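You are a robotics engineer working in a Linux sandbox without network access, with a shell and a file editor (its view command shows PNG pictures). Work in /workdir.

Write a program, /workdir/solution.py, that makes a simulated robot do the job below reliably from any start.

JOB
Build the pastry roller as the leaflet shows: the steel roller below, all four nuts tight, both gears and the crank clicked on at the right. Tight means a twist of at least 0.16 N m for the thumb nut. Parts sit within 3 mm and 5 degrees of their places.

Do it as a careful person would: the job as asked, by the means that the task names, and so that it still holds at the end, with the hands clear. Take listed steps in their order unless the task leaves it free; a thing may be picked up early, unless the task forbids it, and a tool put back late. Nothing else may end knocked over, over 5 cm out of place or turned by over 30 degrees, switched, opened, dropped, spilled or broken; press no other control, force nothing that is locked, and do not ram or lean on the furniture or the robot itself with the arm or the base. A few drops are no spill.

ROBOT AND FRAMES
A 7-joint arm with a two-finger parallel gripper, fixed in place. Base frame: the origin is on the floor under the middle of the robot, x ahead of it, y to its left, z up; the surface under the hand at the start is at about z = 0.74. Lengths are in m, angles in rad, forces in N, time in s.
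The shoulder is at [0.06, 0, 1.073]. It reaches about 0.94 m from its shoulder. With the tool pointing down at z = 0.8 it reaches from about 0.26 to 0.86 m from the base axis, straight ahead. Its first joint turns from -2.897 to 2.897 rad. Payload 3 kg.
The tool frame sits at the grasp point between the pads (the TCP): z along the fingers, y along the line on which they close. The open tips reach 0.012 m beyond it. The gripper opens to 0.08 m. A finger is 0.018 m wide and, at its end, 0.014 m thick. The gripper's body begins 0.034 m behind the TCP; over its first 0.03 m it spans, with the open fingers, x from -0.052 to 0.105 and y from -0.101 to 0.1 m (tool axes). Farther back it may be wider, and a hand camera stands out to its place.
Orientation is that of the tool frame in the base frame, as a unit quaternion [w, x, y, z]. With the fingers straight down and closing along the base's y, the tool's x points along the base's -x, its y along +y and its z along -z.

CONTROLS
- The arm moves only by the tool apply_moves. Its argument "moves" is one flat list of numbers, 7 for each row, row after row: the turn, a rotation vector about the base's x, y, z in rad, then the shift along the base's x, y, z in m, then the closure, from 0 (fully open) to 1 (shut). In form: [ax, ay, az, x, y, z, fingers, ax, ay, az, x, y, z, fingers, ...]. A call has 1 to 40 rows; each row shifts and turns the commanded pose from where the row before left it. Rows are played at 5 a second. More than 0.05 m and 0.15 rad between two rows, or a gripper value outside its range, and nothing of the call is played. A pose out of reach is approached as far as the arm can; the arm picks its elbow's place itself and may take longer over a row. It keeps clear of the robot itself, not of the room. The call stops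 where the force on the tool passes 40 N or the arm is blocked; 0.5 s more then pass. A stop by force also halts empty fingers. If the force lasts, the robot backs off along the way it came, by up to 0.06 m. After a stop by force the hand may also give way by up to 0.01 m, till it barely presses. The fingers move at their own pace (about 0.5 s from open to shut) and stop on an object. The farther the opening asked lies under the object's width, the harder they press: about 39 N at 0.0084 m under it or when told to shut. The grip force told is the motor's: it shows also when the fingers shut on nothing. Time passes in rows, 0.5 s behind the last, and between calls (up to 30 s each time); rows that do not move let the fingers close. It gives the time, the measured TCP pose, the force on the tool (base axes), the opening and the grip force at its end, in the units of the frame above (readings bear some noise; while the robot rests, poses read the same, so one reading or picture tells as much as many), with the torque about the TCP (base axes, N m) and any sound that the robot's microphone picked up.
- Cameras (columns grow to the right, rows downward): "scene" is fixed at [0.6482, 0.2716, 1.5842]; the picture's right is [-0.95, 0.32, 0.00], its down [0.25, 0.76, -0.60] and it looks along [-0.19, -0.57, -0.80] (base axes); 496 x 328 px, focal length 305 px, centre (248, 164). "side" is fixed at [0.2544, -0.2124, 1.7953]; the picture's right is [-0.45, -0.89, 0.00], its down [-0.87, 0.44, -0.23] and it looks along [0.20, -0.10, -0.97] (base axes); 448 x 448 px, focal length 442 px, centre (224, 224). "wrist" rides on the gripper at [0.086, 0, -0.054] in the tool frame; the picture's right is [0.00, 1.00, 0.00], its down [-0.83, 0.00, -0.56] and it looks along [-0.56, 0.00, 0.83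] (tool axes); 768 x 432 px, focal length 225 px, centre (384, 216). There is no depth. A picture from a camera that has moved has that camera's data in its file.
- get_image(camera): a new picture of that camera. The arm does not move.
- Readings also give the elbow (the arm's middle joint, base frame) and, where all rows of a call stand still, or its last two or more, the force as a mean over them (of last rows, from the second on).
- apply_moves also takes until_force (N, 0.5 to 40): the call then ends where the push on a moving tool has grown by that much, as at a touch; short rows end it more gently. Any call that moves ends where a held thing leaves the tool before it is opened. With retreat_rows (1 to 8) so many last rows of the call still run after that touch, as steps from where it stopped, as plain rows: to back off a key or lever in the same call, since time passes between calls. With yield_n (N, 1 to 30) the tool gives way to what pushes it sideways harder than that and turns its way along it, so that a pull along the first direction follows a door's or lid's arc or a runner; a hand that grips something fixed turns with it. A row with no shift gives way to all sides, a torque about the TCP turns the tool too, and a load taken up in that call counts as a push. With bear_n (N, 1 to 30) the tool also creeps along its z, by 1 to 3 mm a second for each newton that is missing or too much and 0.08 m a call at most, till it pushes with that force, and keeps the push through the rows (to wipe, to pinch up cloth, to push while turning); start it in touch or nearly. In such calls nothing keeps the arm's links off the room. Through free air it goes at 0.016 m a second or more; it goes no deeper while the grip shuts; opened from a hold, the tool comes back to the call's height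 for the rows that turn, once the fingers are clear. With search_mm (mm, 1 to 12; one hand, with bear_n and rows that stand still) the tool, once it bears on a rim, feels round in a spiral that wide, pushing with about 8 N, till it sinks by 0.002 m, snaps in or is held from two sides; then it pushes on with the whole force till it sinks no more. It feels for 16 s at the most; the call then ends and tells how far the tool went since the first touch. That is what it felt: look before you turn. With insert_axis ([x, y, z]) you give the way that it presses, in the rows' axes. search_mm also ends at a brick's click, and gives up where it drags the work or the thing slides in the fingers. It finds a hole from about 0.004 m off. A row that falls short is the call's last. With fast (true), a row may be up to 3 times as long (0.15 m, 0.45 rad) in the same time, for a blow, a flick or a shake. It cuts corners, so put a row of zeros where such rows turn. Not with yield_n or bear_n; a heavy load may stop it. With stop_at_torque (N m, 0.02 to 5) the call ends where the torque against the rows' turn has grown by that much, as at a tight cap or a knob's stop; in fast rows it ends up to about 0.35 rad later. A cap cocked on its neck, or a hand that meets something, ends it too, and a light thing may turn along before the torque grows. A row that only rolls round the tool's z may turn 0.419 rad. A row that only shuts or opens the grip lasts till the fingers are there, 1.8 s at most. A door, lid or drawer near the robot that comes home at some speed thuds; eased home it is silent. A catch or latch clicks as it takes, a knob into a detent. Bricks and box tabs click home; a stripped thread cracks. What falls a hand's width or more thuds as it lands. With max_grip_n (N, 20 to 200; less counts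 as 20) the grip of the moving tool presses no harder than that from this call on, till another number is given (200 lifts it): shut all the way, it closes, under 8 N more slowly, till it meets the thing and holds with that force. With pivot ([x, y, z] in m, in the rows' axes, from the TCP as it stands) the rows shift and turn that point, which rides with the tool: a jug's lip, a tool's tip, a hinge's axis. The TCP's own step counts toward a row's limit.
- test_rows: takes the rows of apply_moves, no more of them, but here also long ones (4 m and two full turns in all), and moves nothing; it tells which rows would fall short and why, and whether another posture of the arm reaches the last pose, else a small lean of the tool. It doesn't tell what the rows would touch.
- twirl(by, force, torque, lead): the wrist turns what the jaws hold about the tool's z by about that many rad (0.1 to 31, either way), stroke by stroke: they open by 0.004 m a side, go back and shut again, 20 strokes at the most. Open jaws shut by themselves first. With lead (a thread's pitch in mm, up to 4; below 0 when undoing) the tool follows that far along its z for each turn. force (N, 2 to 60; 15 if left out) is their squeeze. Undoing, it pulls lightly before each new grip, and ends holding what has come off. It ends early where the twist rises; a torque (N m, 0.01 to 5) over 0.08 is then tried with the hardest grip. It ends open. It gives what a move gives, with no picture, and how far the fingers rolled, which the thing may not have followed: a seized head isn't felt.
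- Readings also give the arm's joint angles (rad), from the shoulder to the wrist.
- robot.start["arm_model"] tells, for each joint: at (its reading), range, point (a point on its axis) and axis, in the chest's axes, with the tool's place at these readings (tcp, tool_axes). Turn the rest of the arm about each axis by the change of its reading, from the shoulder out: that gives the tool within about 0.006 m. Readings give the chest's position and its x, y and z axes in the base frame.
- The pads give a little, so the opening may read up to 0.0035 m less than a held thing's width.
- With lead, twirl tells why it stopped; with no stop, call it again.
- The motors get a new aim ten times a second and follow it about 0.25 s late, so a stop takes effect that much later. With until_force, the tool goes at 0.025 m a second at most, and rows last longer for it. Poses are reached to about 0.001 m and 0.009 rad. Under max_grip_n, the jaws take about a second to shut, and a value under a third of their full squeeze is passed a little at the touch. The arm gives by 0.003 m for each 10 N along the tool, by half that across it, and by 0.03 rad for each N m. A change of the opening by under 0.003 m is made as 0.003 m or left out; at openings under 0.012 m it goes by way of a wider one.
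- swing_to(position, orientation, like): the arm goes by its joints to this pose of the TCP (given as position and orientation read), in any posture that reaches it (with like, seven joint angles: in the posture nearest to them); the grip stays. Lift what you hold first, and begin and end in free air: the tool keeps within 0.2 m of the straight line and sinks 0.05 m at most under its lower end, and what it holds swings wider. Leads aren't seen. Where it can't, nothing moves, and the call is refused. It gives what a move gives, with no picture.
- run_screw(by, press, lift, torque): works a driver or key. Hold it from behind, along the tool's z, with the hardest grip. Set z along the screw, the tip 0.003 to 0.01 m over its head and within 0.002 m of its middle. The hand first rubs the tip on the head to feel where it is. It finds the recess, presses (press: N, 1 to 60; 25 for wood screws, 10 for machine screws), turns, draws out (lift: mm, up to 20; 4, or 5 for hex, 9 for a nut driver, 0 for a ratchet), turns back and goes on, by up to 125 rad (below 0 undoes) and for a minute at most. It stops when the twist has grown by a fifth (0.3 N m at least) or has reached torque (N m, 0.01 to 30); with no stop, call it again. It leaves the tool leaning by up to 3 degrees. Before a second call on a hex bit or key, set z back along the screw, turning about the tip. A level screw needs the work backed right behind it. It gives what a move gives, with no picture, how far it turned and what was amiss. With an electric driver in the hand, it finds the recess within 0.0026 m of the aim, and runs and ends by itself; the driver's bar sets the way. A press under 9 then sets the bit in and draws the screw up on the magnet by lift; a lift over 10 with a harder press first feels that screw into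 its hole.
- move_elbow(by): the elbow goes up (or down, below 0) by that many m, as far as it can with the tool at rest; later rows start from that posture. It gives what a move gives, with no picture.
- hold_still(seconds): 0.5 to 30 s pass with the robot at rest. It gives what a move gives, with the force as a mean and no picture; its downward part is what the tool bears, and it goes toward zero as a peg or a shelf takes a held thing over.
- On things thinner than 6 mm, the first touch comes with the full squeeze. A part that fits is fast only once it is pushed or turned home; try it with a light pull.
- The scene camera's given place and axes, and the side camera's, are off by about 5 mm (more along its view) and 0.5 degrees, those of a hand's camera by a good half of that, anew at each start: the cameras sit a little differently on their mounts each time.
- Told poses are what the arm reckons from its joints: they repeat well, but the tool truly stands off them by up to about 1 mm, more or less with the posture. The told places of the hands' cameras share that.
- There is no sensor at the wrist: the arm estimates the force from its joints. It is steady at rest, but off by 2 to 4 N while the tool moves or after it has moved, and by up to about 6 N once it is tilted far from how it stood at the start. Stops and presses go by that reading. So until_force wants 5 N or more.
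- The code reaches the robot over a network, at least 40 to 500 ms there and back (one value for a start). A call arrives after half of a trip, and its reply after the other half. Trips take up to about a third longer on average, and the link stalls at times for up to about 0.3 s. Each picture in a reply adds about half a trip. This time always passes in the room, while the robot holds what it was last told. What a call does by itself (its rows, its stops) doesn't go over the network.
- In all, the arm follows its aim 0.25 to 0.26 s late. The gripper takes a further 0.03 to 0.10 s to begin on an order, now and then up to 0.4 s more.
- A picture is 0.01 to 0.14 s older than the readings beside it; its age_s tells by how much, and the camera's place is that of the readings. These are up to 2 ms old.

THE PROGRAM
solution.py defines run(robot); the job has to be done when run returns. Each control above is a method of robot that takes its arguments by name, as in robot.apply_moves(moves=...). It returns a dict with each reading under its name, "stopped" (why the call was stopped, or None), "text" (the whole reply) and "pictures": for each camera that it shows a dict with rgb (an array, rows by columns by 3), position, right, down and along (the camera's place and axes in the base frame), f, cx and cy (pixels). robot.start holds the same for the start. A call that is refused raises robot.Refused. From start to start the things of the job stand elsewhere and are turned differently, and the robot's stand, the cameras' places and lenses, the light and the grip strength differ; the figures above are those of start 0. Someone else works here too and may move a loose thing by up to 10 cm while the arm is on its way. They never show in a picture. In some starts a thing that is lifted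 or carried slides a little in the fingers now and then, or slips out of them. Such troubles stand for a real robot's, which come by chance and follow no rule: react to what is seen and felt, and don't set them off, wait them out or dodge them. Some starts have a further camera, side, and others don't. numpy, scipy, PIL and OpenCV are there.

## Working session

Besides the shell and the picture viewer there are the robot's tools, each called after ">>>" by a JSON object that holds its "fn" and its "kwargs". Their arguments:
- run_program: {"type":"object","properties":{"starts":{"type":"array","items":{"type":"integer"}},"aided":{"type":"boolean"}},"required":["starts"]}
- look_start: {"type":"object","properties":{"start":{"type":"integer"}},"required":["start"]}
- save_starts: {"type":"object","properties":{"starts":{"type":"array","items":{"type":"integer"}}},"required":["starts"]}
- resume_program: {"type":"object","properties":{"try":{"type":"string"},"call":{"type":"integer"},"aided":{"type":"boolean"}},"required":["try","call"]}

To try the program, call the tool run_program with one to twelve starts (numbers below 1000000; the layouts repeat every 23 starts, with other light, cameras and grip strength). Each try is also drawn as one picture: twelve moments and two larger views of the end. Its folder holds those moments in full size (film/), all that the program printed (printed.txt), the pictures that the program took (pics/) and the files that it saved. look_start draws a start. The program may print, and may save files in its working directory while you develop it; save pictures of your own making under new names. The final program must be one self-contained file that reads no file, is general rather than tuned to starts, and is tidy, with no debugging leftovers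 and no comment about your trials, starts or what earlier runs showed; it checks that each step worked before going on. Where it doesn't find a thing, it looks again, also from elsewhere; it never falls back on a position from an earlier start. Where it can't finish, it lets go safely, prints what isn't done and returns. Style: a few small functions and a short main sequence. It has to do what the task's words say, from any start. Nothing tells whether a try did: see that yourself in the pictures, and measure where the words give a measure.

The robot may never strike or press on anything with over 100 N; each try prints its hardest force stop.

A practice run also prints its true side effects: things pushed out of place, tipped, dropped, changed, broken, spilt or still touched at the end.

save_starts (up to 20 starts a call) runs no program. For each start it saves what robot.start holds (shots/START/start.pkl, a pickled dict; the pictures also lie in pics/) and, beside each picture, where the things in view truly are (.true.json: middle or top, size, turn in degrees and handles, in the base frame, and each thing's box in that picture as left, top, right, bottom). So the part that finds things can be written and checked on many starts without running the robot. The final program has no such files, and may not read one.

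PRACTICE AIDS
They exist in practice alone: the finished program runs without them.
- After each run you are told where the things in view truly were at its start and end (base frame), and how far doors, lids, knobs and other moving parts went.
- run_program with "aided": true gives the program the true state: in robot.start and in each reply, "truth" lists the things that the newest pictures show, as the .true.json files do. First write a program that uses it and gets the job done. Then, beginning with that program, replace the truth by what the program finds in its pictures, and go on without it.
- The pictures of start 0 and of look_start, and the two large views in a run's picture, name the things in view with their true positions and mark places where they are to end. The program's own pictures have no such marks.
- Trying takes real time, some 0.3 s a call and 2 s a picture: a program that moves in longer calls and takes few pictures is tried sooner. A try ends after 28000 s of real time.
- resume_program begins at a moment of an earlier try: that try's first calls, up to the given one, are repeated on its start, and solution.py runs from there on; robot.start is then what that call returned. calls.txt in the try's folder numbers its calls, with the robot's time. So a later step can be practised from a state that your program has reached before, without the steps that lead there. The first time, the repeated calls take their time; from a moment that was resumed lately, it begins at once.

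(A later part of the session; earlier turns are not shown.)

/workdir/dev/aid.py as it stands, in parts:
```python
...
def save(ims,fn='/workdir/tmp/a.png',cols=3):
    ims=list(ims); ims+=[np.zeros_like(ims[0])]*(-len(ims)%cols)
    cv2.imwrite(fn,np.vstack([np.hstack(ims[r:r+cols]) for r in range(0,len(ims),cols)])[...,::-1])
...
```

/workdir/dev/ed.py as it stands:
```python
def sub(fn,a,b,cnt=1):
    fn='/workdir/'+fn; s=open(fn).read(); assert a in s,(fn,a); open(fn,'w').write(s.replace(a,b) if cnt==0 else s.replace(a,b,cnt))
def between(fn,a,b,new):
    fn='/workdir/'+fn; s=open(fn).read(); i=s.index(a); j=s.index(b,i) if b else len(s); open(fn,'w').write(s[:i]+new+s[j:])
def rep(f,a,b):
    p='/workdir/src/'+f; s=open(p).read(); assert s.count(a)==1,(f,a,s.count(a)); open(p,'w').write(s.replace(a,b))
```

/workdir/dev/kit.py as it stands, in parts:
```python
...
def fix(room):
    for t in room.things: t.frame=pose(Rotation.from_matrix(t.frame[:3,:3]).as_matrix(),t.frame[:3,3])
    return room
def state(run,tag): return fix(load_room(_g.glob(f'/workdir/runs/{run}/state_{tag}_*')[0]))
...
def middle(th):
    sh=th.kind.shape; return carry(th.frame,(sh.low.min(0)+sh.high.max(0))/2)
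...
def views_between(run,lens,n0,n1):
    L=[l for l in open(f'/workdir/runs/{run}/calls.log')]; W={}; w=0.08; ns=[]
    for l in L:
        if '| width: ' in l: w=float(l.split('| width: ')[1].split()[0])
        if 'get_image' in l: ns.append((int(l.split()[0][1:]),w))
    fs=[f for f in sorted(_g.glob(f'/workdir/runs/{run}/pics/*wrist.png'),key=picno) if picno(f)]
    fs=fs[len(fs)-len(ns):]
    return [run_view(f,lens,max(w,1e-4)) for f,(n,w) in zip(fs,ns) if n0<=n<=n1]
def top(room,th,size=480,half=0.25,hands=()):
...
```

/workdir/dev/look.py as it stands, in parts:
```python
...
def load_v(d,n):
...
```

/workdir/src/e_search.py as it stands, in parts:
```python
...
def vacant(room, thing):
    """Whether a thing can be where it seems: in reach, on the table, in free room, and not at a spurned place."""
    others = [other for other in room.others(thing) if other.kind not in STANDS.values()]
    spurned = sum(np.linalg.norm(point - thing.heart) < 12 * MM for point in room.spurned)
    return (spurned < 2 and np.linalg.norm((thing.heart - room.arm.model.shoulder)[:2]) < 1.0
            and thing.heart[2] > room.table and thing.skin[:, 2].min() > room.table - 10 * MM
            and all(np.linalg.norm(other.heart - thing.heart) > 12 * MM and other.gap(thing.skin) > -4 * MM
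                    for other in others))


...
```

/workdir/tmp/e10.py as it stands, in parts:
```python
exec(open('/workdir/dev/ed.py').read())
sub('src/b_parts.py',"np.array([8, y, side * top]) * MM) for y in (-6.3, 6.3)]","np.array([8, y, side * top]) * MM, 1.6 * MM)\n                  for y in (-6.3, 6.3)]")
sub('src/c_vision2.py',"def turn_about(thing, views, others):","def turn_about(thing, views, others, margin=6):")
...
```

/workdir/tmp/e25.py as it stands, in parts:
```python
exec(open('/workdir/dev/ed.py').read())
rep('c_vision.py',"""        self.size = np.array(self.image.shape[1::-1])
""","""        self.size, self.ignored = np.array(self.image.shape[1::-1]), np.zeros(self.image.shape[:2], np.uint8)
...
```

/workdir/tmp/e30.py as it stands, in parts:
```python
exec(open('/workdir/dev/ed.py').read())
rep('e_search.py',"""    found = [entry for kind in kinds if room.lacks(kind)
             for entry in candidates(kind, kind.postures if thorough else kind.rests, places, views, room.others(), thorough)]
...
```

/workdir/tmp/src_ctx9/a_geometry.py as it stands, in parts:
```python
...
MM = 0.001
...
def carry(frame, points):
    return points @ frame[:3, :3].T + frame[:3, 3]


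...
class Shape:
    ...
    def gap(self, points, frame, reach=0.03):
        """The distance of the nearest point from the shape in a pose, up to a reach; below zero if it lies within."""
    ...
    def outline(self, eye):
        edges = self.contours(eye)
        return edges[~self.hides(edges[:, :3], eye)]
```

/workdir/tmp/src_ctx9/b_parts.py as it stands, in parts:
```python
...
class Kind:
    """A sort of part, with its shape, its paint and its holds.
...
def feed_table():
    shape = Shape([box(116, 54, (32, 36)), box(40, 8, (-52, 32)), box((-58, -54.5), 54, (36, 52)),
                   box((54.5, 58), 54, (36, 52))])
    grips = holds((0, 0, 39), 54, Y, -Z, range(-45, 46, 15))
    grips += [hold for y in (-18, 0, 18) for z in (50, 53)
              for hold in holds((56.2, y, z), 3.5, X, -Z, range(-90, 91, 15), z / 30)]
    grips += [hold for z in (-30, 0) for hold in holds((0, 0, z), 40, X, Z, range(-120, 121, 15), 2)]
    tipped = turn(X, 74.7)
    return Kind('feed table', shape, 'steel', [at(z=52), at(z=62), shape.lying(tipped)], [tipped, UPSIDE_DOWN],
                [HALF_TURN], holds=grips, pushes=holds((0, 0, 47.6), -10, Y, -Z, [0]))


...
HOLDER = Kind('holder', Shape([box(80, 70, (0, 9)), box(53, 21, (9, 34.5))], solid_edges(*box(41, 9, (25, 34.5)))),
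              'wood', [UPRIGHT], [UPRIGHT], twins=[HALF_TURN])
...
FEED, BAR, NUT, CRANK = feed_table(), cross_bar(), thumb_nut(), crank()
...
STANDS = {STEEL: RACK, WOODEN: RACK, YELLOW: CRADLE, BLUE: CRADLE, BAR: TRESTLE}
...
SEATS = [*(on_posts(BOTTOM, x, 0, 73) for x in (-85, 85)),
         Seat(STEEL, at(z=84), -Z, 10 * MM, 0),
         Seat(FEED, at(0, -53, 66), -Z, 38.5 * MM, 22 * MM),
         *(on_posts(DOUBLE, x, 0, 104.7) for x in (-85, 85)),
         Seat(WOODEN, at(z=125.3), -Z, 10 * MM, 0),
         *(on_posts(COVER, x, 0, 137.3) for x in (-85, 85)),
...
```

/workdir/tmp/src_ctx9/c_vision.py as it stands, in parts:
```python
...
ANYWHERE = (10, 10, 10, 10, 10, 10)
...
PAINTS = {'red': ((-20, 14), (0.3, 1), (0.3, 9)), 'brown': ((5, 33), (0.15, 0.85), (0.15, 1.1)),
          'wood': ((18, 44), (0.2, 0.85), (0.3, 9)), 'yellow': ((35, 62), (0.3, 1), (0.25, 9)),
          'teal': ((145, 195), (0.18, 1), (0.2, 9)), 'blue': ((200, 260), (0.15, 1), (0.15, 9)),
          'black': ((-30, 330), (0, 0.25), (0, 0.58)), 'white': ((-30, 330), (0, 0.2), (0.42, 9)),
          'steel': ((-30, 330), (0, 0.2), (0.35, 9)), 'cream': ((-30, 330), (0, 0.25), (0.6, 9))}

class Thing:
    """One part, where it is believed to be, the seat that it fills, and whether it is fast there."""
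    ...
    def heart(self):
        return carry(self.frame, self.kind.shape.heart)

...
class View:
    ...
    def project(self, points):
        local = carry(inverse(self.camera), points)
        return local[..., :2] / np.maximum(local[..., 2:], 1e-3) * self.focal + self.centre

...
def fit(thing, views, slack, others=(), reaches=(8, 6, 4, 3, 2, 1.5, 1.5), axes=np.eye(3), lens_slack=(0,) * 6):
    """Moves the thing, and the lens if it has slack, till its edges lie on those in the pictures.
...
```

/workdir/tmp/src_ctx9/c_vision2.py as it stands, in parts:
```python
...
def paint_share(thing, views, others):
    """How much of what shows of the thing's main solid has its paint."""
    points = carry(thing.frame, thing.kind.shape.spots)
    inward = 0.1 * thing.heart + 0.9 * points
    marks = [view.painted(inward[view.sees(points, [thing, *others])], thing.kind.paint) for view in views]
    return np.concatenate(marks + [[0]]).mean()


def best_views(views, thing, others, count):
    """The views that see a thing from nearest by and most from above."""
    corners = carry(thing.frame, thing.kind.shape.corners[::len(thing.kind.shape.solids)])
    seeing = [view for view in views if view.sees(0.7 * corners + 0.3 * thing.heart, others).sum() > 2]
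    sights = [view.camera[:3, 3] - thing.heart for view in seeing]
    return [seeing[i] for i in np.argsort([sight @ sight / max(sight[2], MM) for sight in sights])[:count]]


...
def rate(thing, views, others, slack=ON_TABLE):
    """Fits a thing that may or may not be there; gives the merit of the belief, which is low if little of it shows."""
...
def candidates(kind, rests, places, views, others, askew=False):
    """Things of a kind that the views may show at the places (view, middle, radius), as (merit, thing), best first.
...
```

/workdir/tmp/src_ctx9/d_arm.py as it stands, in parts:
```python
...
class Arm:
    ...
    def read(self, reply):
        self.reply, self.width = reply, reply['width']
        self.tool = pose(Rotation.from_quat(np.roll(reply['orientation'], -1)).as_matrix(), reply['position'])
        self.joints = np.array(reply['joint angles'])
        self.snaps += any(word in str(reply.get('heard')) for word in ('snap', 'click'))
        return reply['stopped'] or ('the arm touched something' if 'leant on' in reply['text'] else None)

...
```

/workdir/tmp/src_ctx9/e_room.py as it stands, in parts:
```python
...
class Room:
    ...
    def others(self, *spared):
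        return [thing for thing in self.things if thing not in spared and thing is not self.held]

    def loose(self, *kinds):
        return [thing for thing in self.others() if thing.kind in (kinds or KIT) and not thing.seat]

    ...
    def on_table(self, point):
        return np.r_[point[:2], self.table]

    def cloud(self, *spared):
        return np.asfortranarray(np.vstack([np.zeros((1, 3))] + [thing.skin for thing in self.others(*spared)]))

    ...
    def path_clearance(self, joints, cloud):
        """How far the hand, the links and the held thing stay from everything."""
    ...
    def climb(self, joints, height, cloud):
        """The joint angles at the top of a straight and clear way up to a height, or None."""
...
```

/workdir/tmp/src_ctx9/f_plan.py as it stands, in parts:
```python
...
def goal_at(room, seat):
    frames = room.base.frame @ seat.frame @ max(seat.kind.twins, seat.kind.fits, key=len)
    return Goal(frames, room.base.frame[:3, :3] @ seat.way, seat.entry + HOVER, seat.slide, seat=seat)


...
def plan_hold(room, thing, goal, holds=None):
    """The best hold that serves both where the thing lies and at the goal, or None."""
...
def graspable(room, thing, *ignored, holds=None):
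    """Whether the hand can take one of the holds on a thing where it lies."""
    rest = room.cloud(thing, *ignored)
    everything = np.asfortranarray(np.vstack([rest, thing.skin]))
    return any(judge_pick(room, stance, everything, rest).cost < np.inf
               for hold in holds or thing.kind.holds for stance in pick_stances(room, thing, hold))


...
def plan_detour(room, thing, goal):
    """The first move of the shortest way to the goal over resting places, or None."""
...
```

View /workdir/tmp/a.png

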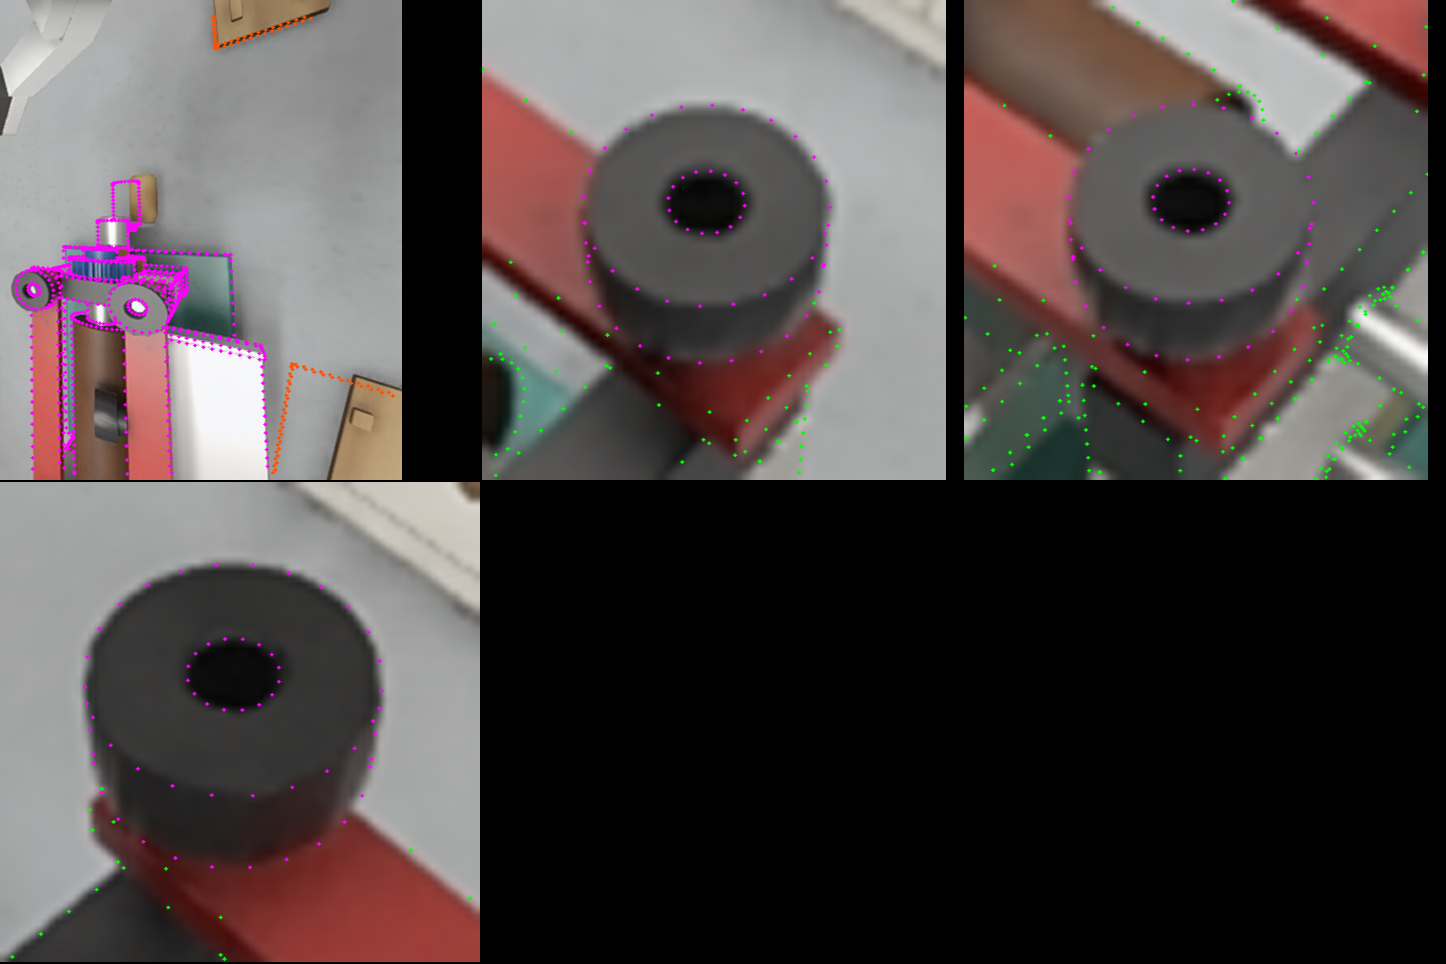

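```bash
cd /workdir; cat > tmp/e31.py <<'E'
exec(open('/workdir/dev/ed.py').read())
rep('e_search.py',"""if other.kind not in STANDS.values()]
    spurned""","""if other.kind not in (*STANDS.values(), HOLDER)]
    spurned""")
rep('e_search.py',"""            and all(np.linalg.norm(other.heart - thing.heart) > 12 * MM and other.gap(thing.skin) > -4 * MM
                    for other in others))""","""            and all(np.linalg.norm(other.heart - thing.heart) > 12 * MM and other.gap(thing.heart[None]) > 0
                    and other.gap(thing.skin) > -4 * MM for other in others))""")
E
python3 tmp/e31.py; python3 dev/build.py; cut -c1-150 runs/039_start103/log.txt | grep -A60 'SEAT 3' | grep -v sight
```

```text
#355 SEAT 3 feed table cpu 103 wall 409 rss 360 
#355 plan wooden roller False 2.3 [180.  0.  0.  0.  0.  0.] 
#359 relook 0.65 [ 0.  0.1 -0.1 0. -0.6 0.9] 
#361 grip None -0.6 
#370 plan feed table True 1.0 [180.  0.  0.  0.  0. 39.] 
#375 relook 0.5 [0. 0. 0.1 0.1 0.4 0. ] 
#377 grip None -0.3 
#380 DROP feed table 0.94 [ 0. -53. 172.] 0.0 
#381 TROUBLE the feed table slipped out [28]
#395 base 0.68 0.68 [ 0. -0.2 0.3 0.5] [-0. -0.2 0.4 0.5] 
#408 spot feed table 0.5 [50. -6. 77.] [ 0. -1.  0.1] err 11 [29]
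#421 doubted thumb nut 
#421 spot thumb nut 0.72 [ 47. -15. 75.] [-0. 0. 1.] err 61 [30]
#434 spot thumb nut 0.69 [ 47. -14. 75.] [-0. -0. 1.] err 62 [31]
#664 spot feed table 0.56 [87. -1. 82.] [-0.2 0.1 1. ] err 361 [32]
#664 plan feed table False 9.4 [ -0. -165.  -0. -45.  0.  37.] 
#668 relook 0.44 [ 0.1 -0. -0.6 10.9 -2.2 2.3] 
#670 grip None -54.0 
#672 TROUBLE the grip on the feed table failed [33]
#686 base 0.76 0.76 [-0.  0.2 -0.1 0.1] [-0.1 0.2 -0.  0.1] 
#699 spot feed table 0.49 [85. -9. 78.] [-0.2 -0.3 -0.9] err 318 [34]
#712 spot feed table 0.58 [85. -9. 76.] [ 0. -0.2 1. ] err 343 [35]
#713 TROUBLE the feed table cannot be gripped [36]
#726 base 0.74 0.75 [-0.1 -0.1 0.2 -0.1] [-0.1 -0.  0.3 -0.1] 
#765 spot feed table 0.5 [86. -1. 81.] [ 0.4 -0.1 0.9] err 357 [37]
#778 spot feed table 0.53 [88. -1. 81.] [ 0.1 -0.2 1. ] err 362 [38]
#778 plan feed table False 10.2 [ 0. 180.  0. -46.  0. 37.] 
#782 relook 0.44 [ -1.8  2.1 -12.2 -0.5 -2.5 -0.4] 
#784 grip None -54.0 
#786 TROUBLE the grip on the feed table failed [39]
#800 base 0.77 0.77 [ 0.  0.1 -0.  0. ] [0. 0.1 0. 0.1] 
#991 spot feed table 0.54 [87. -1. 81.] [ 0.2 -0.3 0.9] err 359 [40]
#991 plan feed table False 11.8 [ 0. 180.  0. -46.  0. 37.] 
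#995 relook 0.34 [ -2.4  4.9 -13.5  0.3 -1.4 -0.6] 
#997 grip None -54.0 
#999 TROUBLE the grip on the feed table failed [41]
#1013 base 0.74 0.75 [ 0. -0.1 -0. -0.1] [ 0. -0.1 -0. -0.1] 
#1026 spot feed table 0.56 [ 85. -10. 76.] [-0.  0.2 1. ] err 344 [42]
#1039 spot feed table 0.5 [85. -9. 76.] [-0.  0.3 0.9] err 346 [43]
#1040 TROUBLE the feed table cannot be gripped [44]
#1053 base 0.74 0.74 [-0. -0.1 0.2 0.1] [-0. -0.  0.2 0.1] 
#1066 spot feed table 0.48 [ 85. -11. 76.] [-0.1 -0.4 -0.9] err 323 [45]
#1066 plan feed table False 3.2 [-12. 12. 89.  0.  0. -30.] 
#1070 relook 0.49 [-0.1 -0.4 -1.2 -8.5 2.6 0.2] 
#1072 grip None -40.0 
#1074 TROUBLE the grip on the feed table failed [46]
#1088 base 0.72 0.72 [-0. -0.1 -0.1 -0. ] [-0. -0.1 -0.1 -0. ] 
#1127 spot feed table 0.58 [86. -1. 80.] [ 0.4 -0.1 0.9] err 359 [47]
#1140 spot feed table 0.51 [85. 2. 76.] [0.2 0. 1. ] err 341 [48]
#1141 TROUBLE the feed table cannot be gripped [49]
#1154 base 0.73 0.73 [ 0. -0. -0.1 0. ] [ 0. -0. -0.1 0. ] 
#1167 spot feed table 0.49 [87. 10. 82.] [-0.2 0.  1. ] err 387 [50]
#1180 spot feed table 0.48 [88. 10. 81.] [ 0.2 -0.  1. ] err 394 [51]
#1180 plan feed table False 9.0 [ 0. 180.  0. -46.  0. 37.] 
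#1185 relook 0.3 [ 1.1 -0.2 5.7 -4.1 -2.  0.8] 
#1187 grip None -54.0 
#1189 TROUBLE the grip on the feed table failed [52]
#1202 base 0.75 0.75 [ 0.  0.3 0.3 -0. ] [-0.  0.3 0.3 -0. ] 
```

```bash
cd /workdir; cat tmp/t53.py; python3 tmp/t53.py 039_start103 29 396 421 0.522 -0.058 0.762
```

```text
exec(open('/workdir/dev/kit.py').read())
run,vn,n0,n1=sys.argv[1],int(sys.argv[2]),int(sys.argv[3]),int(sys.argv[4])
room,v,ex=load_v('/workdir/runs/'+run,vn)
V=views_between(run,room.lens,n0,n1)[:12]
ims=[]
for v in V:
    im=(255*(np.clip(v.image,0,255)/255.)**0.75).astype(np.uint8).copy()
    if len(sys.argv)>5:
        p=v.project(np.array([[float(x) for x in sys.argv[5:8]]]))[0]; cv2.circle(im,tuple(np.clip(p,-99,999).astype(int)),28,(255,0,255),1)
    ims.append(cv2.resize(im[::-1,::-1][:,60:708],None,fx=0.75,fy=0.75,interpolation=cv2.INTER_AREA))
save(ims,cols=3)
```

View /workdir/tmp/a.png

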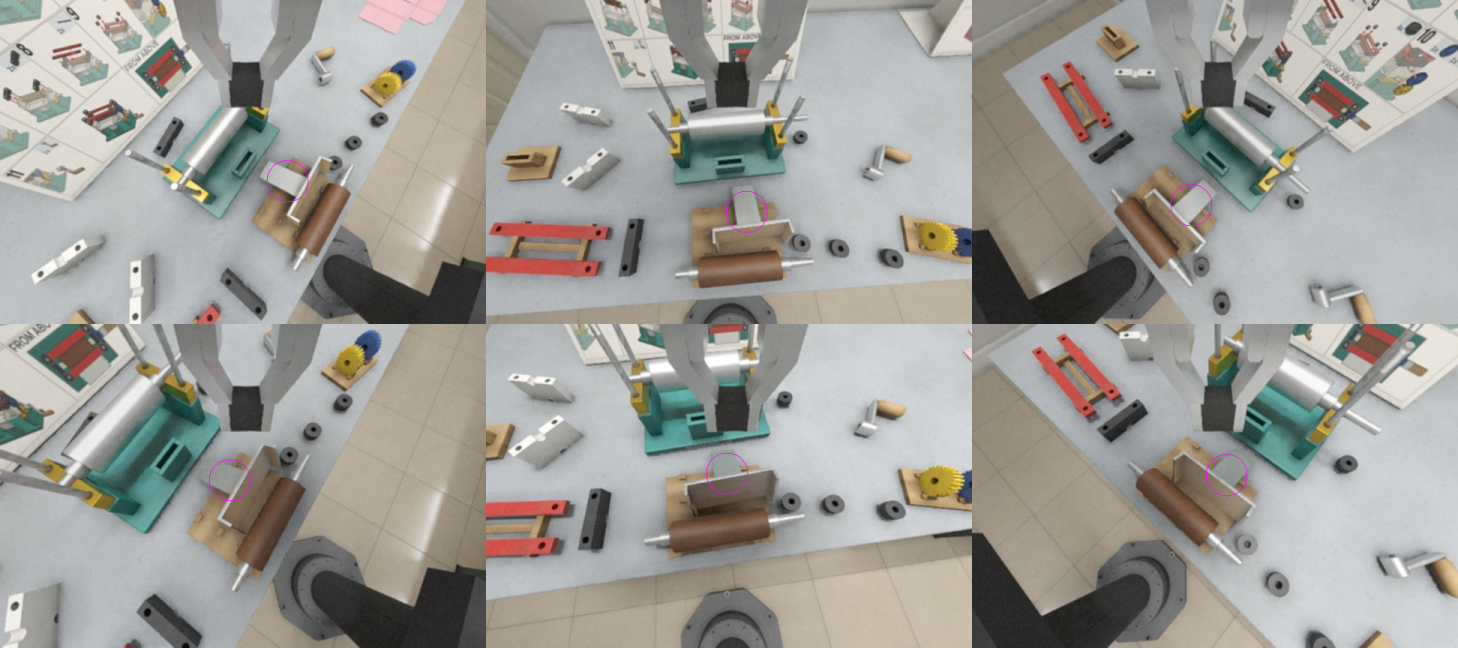

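```bash
cd /workdir; cat > tmp/t74.py <<'E'
exec(open('/workdir/dev/kit.py').read())
run='039_start103'; room,v,ex=load_v('/workdir/runs/'+run,29); fix(room)
V=views_between(run,room.lens,396,421); p=np.array([0.522,-0.058,0.762]); kind=FEED
print([ (t.kind.name,t.heart.round(3)) for t in room.things if np.linalg.norm(t.heart-p)<0.15])
for name,VV,pl in (('first',V[:3],[(v,room.on_table(p)+h*Z,0.16) for v in V[:3] for h in (0,0.012)]),('close',V,[(v,room.on_table(p)+h*Z,0.06) for v in V[3:] for h in (0,0.012)])):
  for post in (kind.postures,kind.leans):
    t0=time.time(); F=candidates(kind,post,pl,VV,room.others(),True)
    print(name,len(post),round(time.time()-t0))
    for m,th in F[:4]: 
        bv=best_views(VV,th,room.others(),3)
        print('  ',round(m,2),round(1000*np.linalg.norm(middle(th)-p)),th.frame[2,:3].round(2),vacant(room,th),round(paint_share(th,bv,room.others()),2),round(fit(Thing(kind,th.frame),bv,(0.01,)*6,room.others(),(1.5,)),2))
E
OMP_NUM_THREADS=1 timeout 570 python3 tmp/t74.py
```

```text
[('base', array([ 0.65, -0.03,  0.75])), ('wooden roller', array([ 0.45, -0.04,  0.77])), ('stand', array([ 0.45, -0.04,  0.74])), ('stand', array([ 0.52, -0.04,  0.74]))]
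first 4 6
   0.54 9 [-0.    0.98  0.18] True 0.71 0.59
   0.39 13 [-0.03  1.    0.07] True 0.53 0.54
   0.36 8 [-0.    0.97  0.26] True 0.46 0.53
   0.36 8 [-0.    0.97  0.26] True 0.46 0.52
first 43 58
   0.55 17 [ 0.01 -1.    0.02] True 0.71 0.6
   0.51 11 [ 0.01 -0.99  0.15] True 0.65 0.55
   0.51 11 [ 0.01 -0.99  0.15] True 0.65 0.55
   0.5 11 [ 0.01 -0.99  0.15] True 0.65 0.55
close 4 3
   0.32 50 [0.   0.96 0.26] False 0.65 0.33
   0.27 54 [0.02 0.97 0.26] False 0.64 0.34
   0.17 49 [ 0. -0.  1.] True 0.56 0.2
   0.17 50 [-0.  0.  1.] True 0.49 0.22
close 43 27
   0.33 51 [ 0.   -0.64 -0.77] True 0.87 0.32
   0.32 42 [ 0.43 -0.87 -0.25] True 0.72 0.34
   0.32 22 [-0.27 -0.86  0.43] False 0.66 0.38
   0.28 35 [-0.   -0.64 -0.77] True 0.8 0.28
```

```bash
cd /workdir; cat > tmp/t74.py <<'E'
exec(open('/workdir/dev/kit.py').read())
run='039_start103'; room,v,ex=load_v('/workdir/runs/'+run,29); fix(room)
V=views_between(run,room.lens,396,421); p=np.array([0.522,-0.058,0.762]); kind=FEED
th=Thing(FEED,ex[0].frame if hasattr(ex[0],'frame') else ex[0][1]); print(th.heart)
for sat in (0.2,0.3,0.45):
    PAINTS['steel']=((-30,330),(0,sat),(0.2,9))
    t=Thing(FEED,th.frame); m=rate(t,V,room.others(),ANYWHERE); bv=best_views(V,t,room.others(),3)
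    print(sat,round(m,2),round(1000*np.linalg.norm(middle(t)-p)),t.frame[2,:3].round(2),round(paint_share(t,bv,room.others()),2),round(fit(Thing(kind,t.frame),bv,(0.01,)*6,room.others(),(1.5,)),2),[V.index(b) for b in bv])
    F=candidates(kind,kind.postures,[(v,room.on_table(th.heart)+h*Z,0.04) for v in V[3:] for h in (0,0.012)],V,room.others(),True)
    print([(round(m,2),round(1000*np.linalg.norm(middle(t)-p))) for m,t in F[:4]])
ims=[]
for v in V:
    im=np.clip(v.image,0,255).astype(np.uint8); c=v.project(p[None])[0].astype(int)
    im=cv2.resize(im,None,fx=3,fy=3,interpolation=cv2.INTER_CUBIC)
    for q in v.project(carry(t.frame,v.outline(t,room.others())[:,:3])): cv2.circle(im,tuple(((q+0.5)*3).astype(int)),1,(255,0,255),-1)
    c=c*3; ims.append(cv2.resize(im[max(c[1]-200,0):c[1]+200,c[0]-240:c[0]+240][::-1,::-1],(480,400)))
save(ims,cols=3)
E
OMP_NUM_THREADS=1 timeout 570 python3 tmp/t74.py
```

```text
[ 0.5  -0.06  0.77]
0.2 0.08 1 [ 0.   -0.93  0.36] 0.12 0.7 [5, 3, 4]
[(np.float64(0.33), 47), (np.float32(0.3), 49), (np.float64(0.26), 54), (np.float64(0.23), 50)]
0.3 0.33 1 [ 0.   -0.93  0.36] 0.35 0.7 [5, 3, 4]
[(np.float64(0.37), 1), (np.float64(0.36), 1), (np.float64(0.36), 1), (np.float64(0.36), 1)]
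0.45 0.66 1 [ 0.   -0.93  0.36] 0.99 0.7 [5, 3, 4]
[(np.float64(0.67), 1), (np.float64(0.66), 1), (np.float64(0.66), 1), (np.float64(0.66), 1)]
```

View /workdir/tmp/a.png

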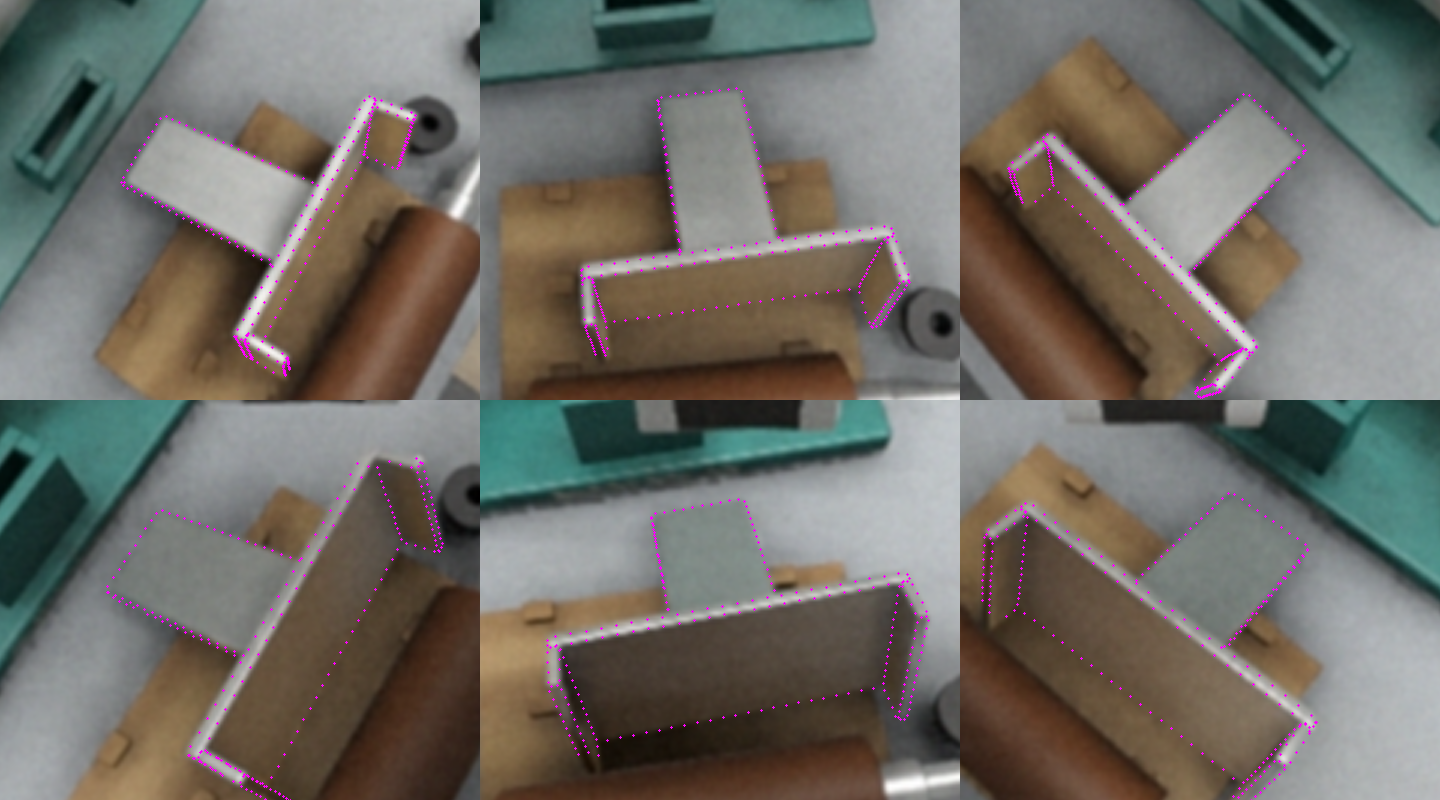

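```bash
cd /workdir; cat > tmp/e32.py <<'E'
exec(open('/workdir/dev/ed.py').read())
rep('c_vision.py',"""'cream': ((-30, 330), (0, 0.25), (0.6, 9))}""","""'cream': ((-30, 330), (0, 0.25), (0.6, 9)),
          'mirror': ((-30, 330), (0, 0.45), (0.2, 9))}""")
rep('b_parts.py',"Kind('feed table', shape, 'steel',","Kind('feed table', shape, 'mirror',")
E
python3 tmp/e32.py; python3 dev/build.py; cut -c1-150 runs/039_start104/log.txt | grep -A40 'SEAT 9' | grep -v sight | tail -22; ls runs/039_start104/state*; tail -3 runs/039_start104/calls.log | cut -c1-200
```

```text
#842 SEAT 9 cross bar cpu 613 wall 1744 rss 367 
#842 plan cross bar True 2.7 [180.  0.  0.  0.  0. 10.] 
#846 relook 0.82 [-0. -0.  0.1 -0.3 -0.9 0.2] 
#848 grip None -0.8 
#851 DROP cross bar 0.52 [104. 53. 216.] 0.0 
#852 TROUBLE the cross bar slipped out [100]
#865 base 0.78 0.78 [ 0.1 0.4 0. -0.3] [ 0.1 0.4 0.1 -0.3] 
#878 spot cross bar 0.81 [17. 46. 74.] [0. 0. 1.] err 1 [101]
#891 spot cross bar 0.82 [17. 46. 74.] [0. 0. 1.] err 1 [102]
#891 plan cross bar True 2.9 [180.  0.  0.  0.  0. 10.] 
#895 relook 0.81 [-0. -0.1 -0.1 -0.2 0.2 0.5] 
#897 grip None -0.8 
#903 base 0.72 0.73 [ 0. -0.1 -0.4 -0.2] [ 0. -0. -0.4 -0.3] 
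#909 went 0.8 0.0 [0.4, -0.7, 0.8] 0 
#912 inspect 0.88 [-0.  0.7 -0.2 0.9 -0.4 1.7] [108]
#912 TRUE [ 1.4 -1.2 -1.5] 
#912 SEAT 10 cross bar cpu 622 wall 1791 rss 367 
#919 shoved [-0.8 2.5 0.4] [0.9, -1.1, 0.4] None 
#921 TROUBLE the cross bar is not to be seen [109]
#921 GAVE UP the cross bar is not to be seen 
runs/039_start104/state_0_211.pkl
runs/039_start104/state_10_912.pkl
runs/039_start104/state_1_233.pkl
runs/039_start104/state_2_366.pkl
runs/039_start104/state_3_406.pkl
runs/039_start104/state_4_429.pkl
runs/039_start104/state_5_675.pkl
runs/039_start104/state_6_773.pkl
runs/039_start104/state_7_799.pkl
runs/039_start104/state_8_821.pkl
runs/039_start104/state_9_842.pkl
runs/039_start104/state_end_921.pkl
#919 apply_moves {'moves': '25 rows', 'until_force': 15} | t: 1778.5 | position: [0.1497, 0.4732, 0.7677] | orientation: [0.149, 0.251, 0.941, 0.169] | force: [0.9, -1.1, 0.4] | torque: [0.32, 0.05, -
#920 apply_moves {'moves': '4 rows'} | t: 1780.0 | position: [0.1321, 0.4613, 0.8125] | orientation: [0.149, 0.251, 0.941, 0.17] | force: [-0.7, -1.2, -1.4] | torque: [0.37, -0.18, 0.05] | width: 0.00
#921 get_image {'camera': 'wrist'} | taken
```

View /workdir/runs/039_start104/film.png

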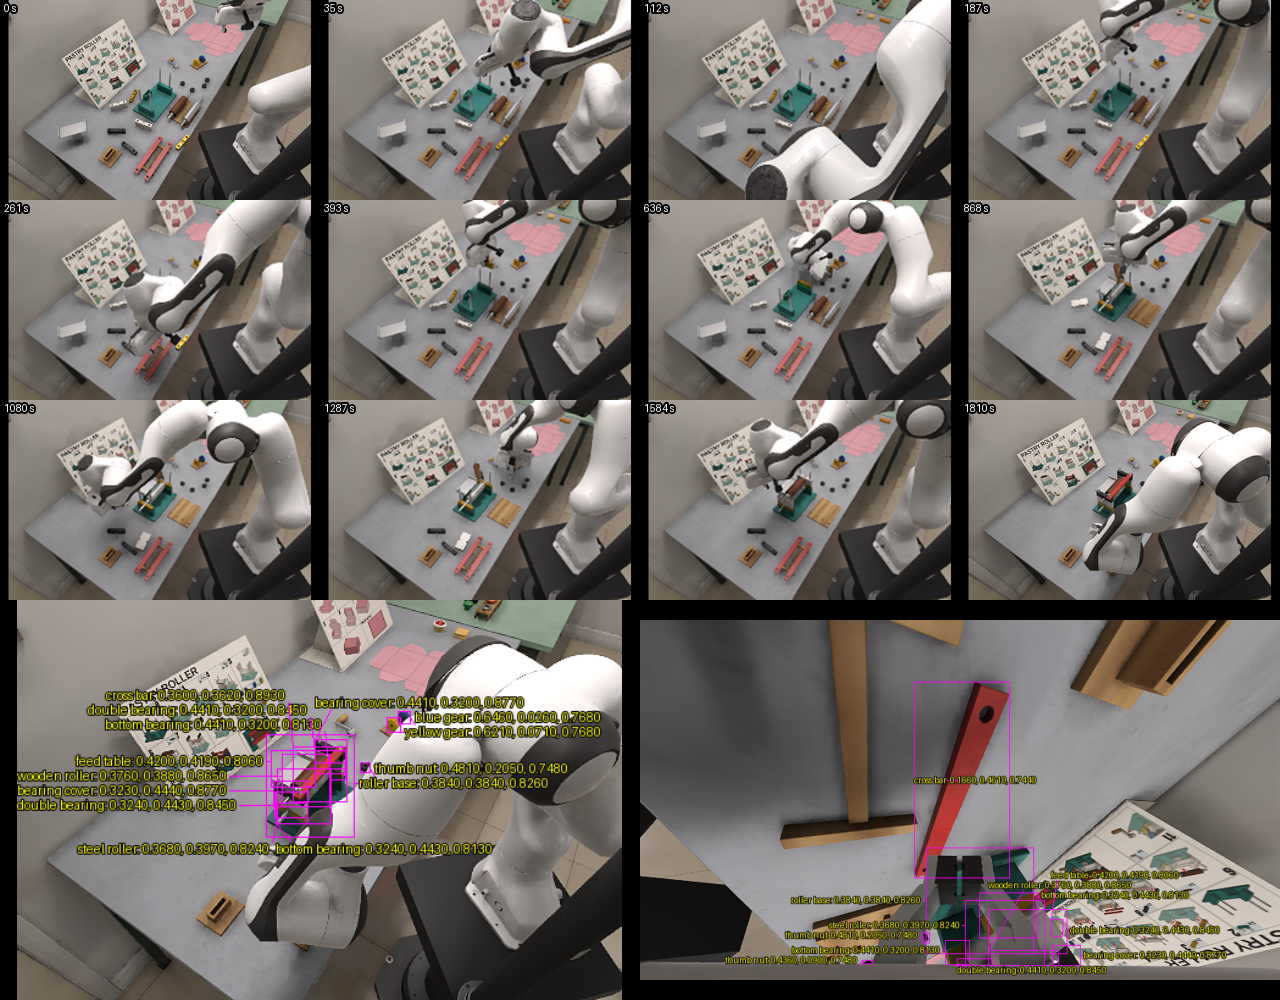

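```bash
cd /workdir; cat > tmp/t75.py <<'E'
exec(open('/workdir/dev/kit.py').read())
room=state('039_start104',10); th=room.loose(BAR)[0]
ims=[top(room,th)]
print(th.frame.round(3), graspable(room,th), graspable(room,th,holds=BAR.spares))
t0=time.time(); print(plan_hold(room,th,goal_at(room,SEATS[10])) is not None, plan_detour(room,th,goal_at(room,SEATS[10])) is not None, time.time()-t0)
room=state('039_start104','end'); cloud=room.cloud(); print(room.arm.joints.round(2), room.path_clearance(room.arm.joints,cloud), room.arm.model.limits.T)
for h in (0.1,0.15,0.2,0.25,0.3): print(h, room.climb(room.arm.joints,room.table+h,cloud))
ims.append(top(room,th,hands=[room.arm.tool])); save(ims,cols=2)
E
OMP_NUM_THREADS=1 timeout 570 python3 tmp/t75.py; grep -E '^#(91[3-9]|920)' runs/039_start104/calls.log | cut -c1-330
```

```text
[[-0.68 -0.73  0.    0.17]
 [ 0.73 -0.68 -0.    0.46]
 [ 0.    0.    1.    0.74]
 [ 0.    0.    0.    1.  ]] False False
False False 0.9789516925811768
[ 0.   -0.49  0.    2.52  0.    1.11  0.  ] [0.03 0.03] [[-2.86 -1.73 -2.86  0.1  -2.86 -0.58 -3.65]
 [ 2.86  1.73  2.86  3.04  2.86  3.12  2.08]]
0.1 [ 0.   -0.49  0.    2.52  0.    1.11  0.  ]
0.15 [ 0.   -0.49  0.    2.52  0.    1.11  0.  ]
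0.2 [ 0.   -0.49  0.    2.52  0.    1.11  0.  ]
0.25 [ 0.   -0.49  0.    2.52  0.    1.11  0.  ]
0.3 [ 0.   -0.49  0.    2.52  0.    1.11  0.  ]
#913 apply_moves {'moves': '3 rows'} | t: 1748.4 | position: [0.3588, 0.3599, 1.0659] | orientation: [0.002, 0.921, -0.391, -0.003] | force: [-0.5, -1.2, 0.1] | torque: [0.26, -0.14, -0.09] | width: 0.0026 | finger_force: 0.1 | joint angles: [0.857, -0.229, 0.019, 2.339, 0.009, 1.037, -1.47]
#914 swing_to {'position': [0.34077194020375245, 0.4470128723832898, 1.0074869378540556], 'like': [1.39820167214442, 0.018304446167210275, -0.4093553197920793, 2.222445963159673, 0.10627160331341629, 0.9065390836419475, -0.42853716562147737], 'orientation': [-0.01240027539835766, -0.6251108426635797, 0.7796020490736629, 0.036101
#915 swing_to {'position': [0.31738424363086615, 0.5276299267214828, 0.9801606706489754], 'like': [1.93940334428884, 0.26560889233442053, -0.8377106395841586, 2.1058919263193463, 0.2035432066268326, 0.776078167283895, 0.6129256687570452], 'orientation': [0.0480361728098047, -0.18637829242541107, 0.9811023050657104, 0.01984754919
#916 swing_to {'position': [0.2527401540005435, 0.6237671078324261, 1.0570551998022601], 'like': [2.4806050164332603, 0.5129133385016309, -1.266065959376238, 1.9893378894790192, 0.3008148099402489, 0.6456172509258427, 1.6543885031355676], 'orientation': [0.14979130108792338, 0.25052178271958986, 0.9410976581926419, 0.17069446460
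#917 apply_moves {'moves': '33 rows', 'until_force': 18} | t: 1769.1 | position: [0.2526, 0.4098, 0.8163] | orientation: [0.149, 0.249, 0.942, 0.171] | force: [0.0, -1.3, 1.9] | torque: [0.24, 0.02, 0.1] | width: 0.0026 | finger_force: 0.1 | joint angles: [1.97, 0.426, -0.639, 2.721, 0.319, -0.262, 1.611]
#918 apply_moves {'moves': '10 rows', 'until_force': 8} | t: 1771.9 | position: [0.2522, 0.4086, 0.7674] | orientation: [0.149, 0.249, 0.941, 0.171] | force: [0.1, 0.1, 1.2] | torque: [0.13, -0.05, 0.09] | width: 0.0026 | finger_force: 0.1 | joint angles: [1.775, 0.578, -0.45, 2.669, 0.253, -0.384, 1.696]
#919 apply_moves {'moves': '25 rows', 'until_force': 15} | t: 1778.5 | position: [0.1497, 0.4732, 0.7677] | orientation: [0.149, 0.251, 0.941, 0.169] | force: [0.9, -1.1, 0.4] | torque: [0.32, 0.05, -0.01] | width: 0.0026 | finger_force: 0.1 | joint angles: [1.895, 0.67, -0.171, 2.21, 1.841, -0.325, 0.407]
#920 apply_moves {'moves': '4 rows'} | t: 1780.0 | position: [0.1321, 0.4613, 0.8125] | orientation: [0.149, 0.251, 0.941, 0.17] | force: [-0.7, -1.2, -1.4] | torque: [0.37, -0.18, 0.05] | width: 0.0026 | finger_force: 0.0 | joint angles: [1.784, 0.534, -0.024, 2.244, 1.96, -0.44, 0.25]
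```

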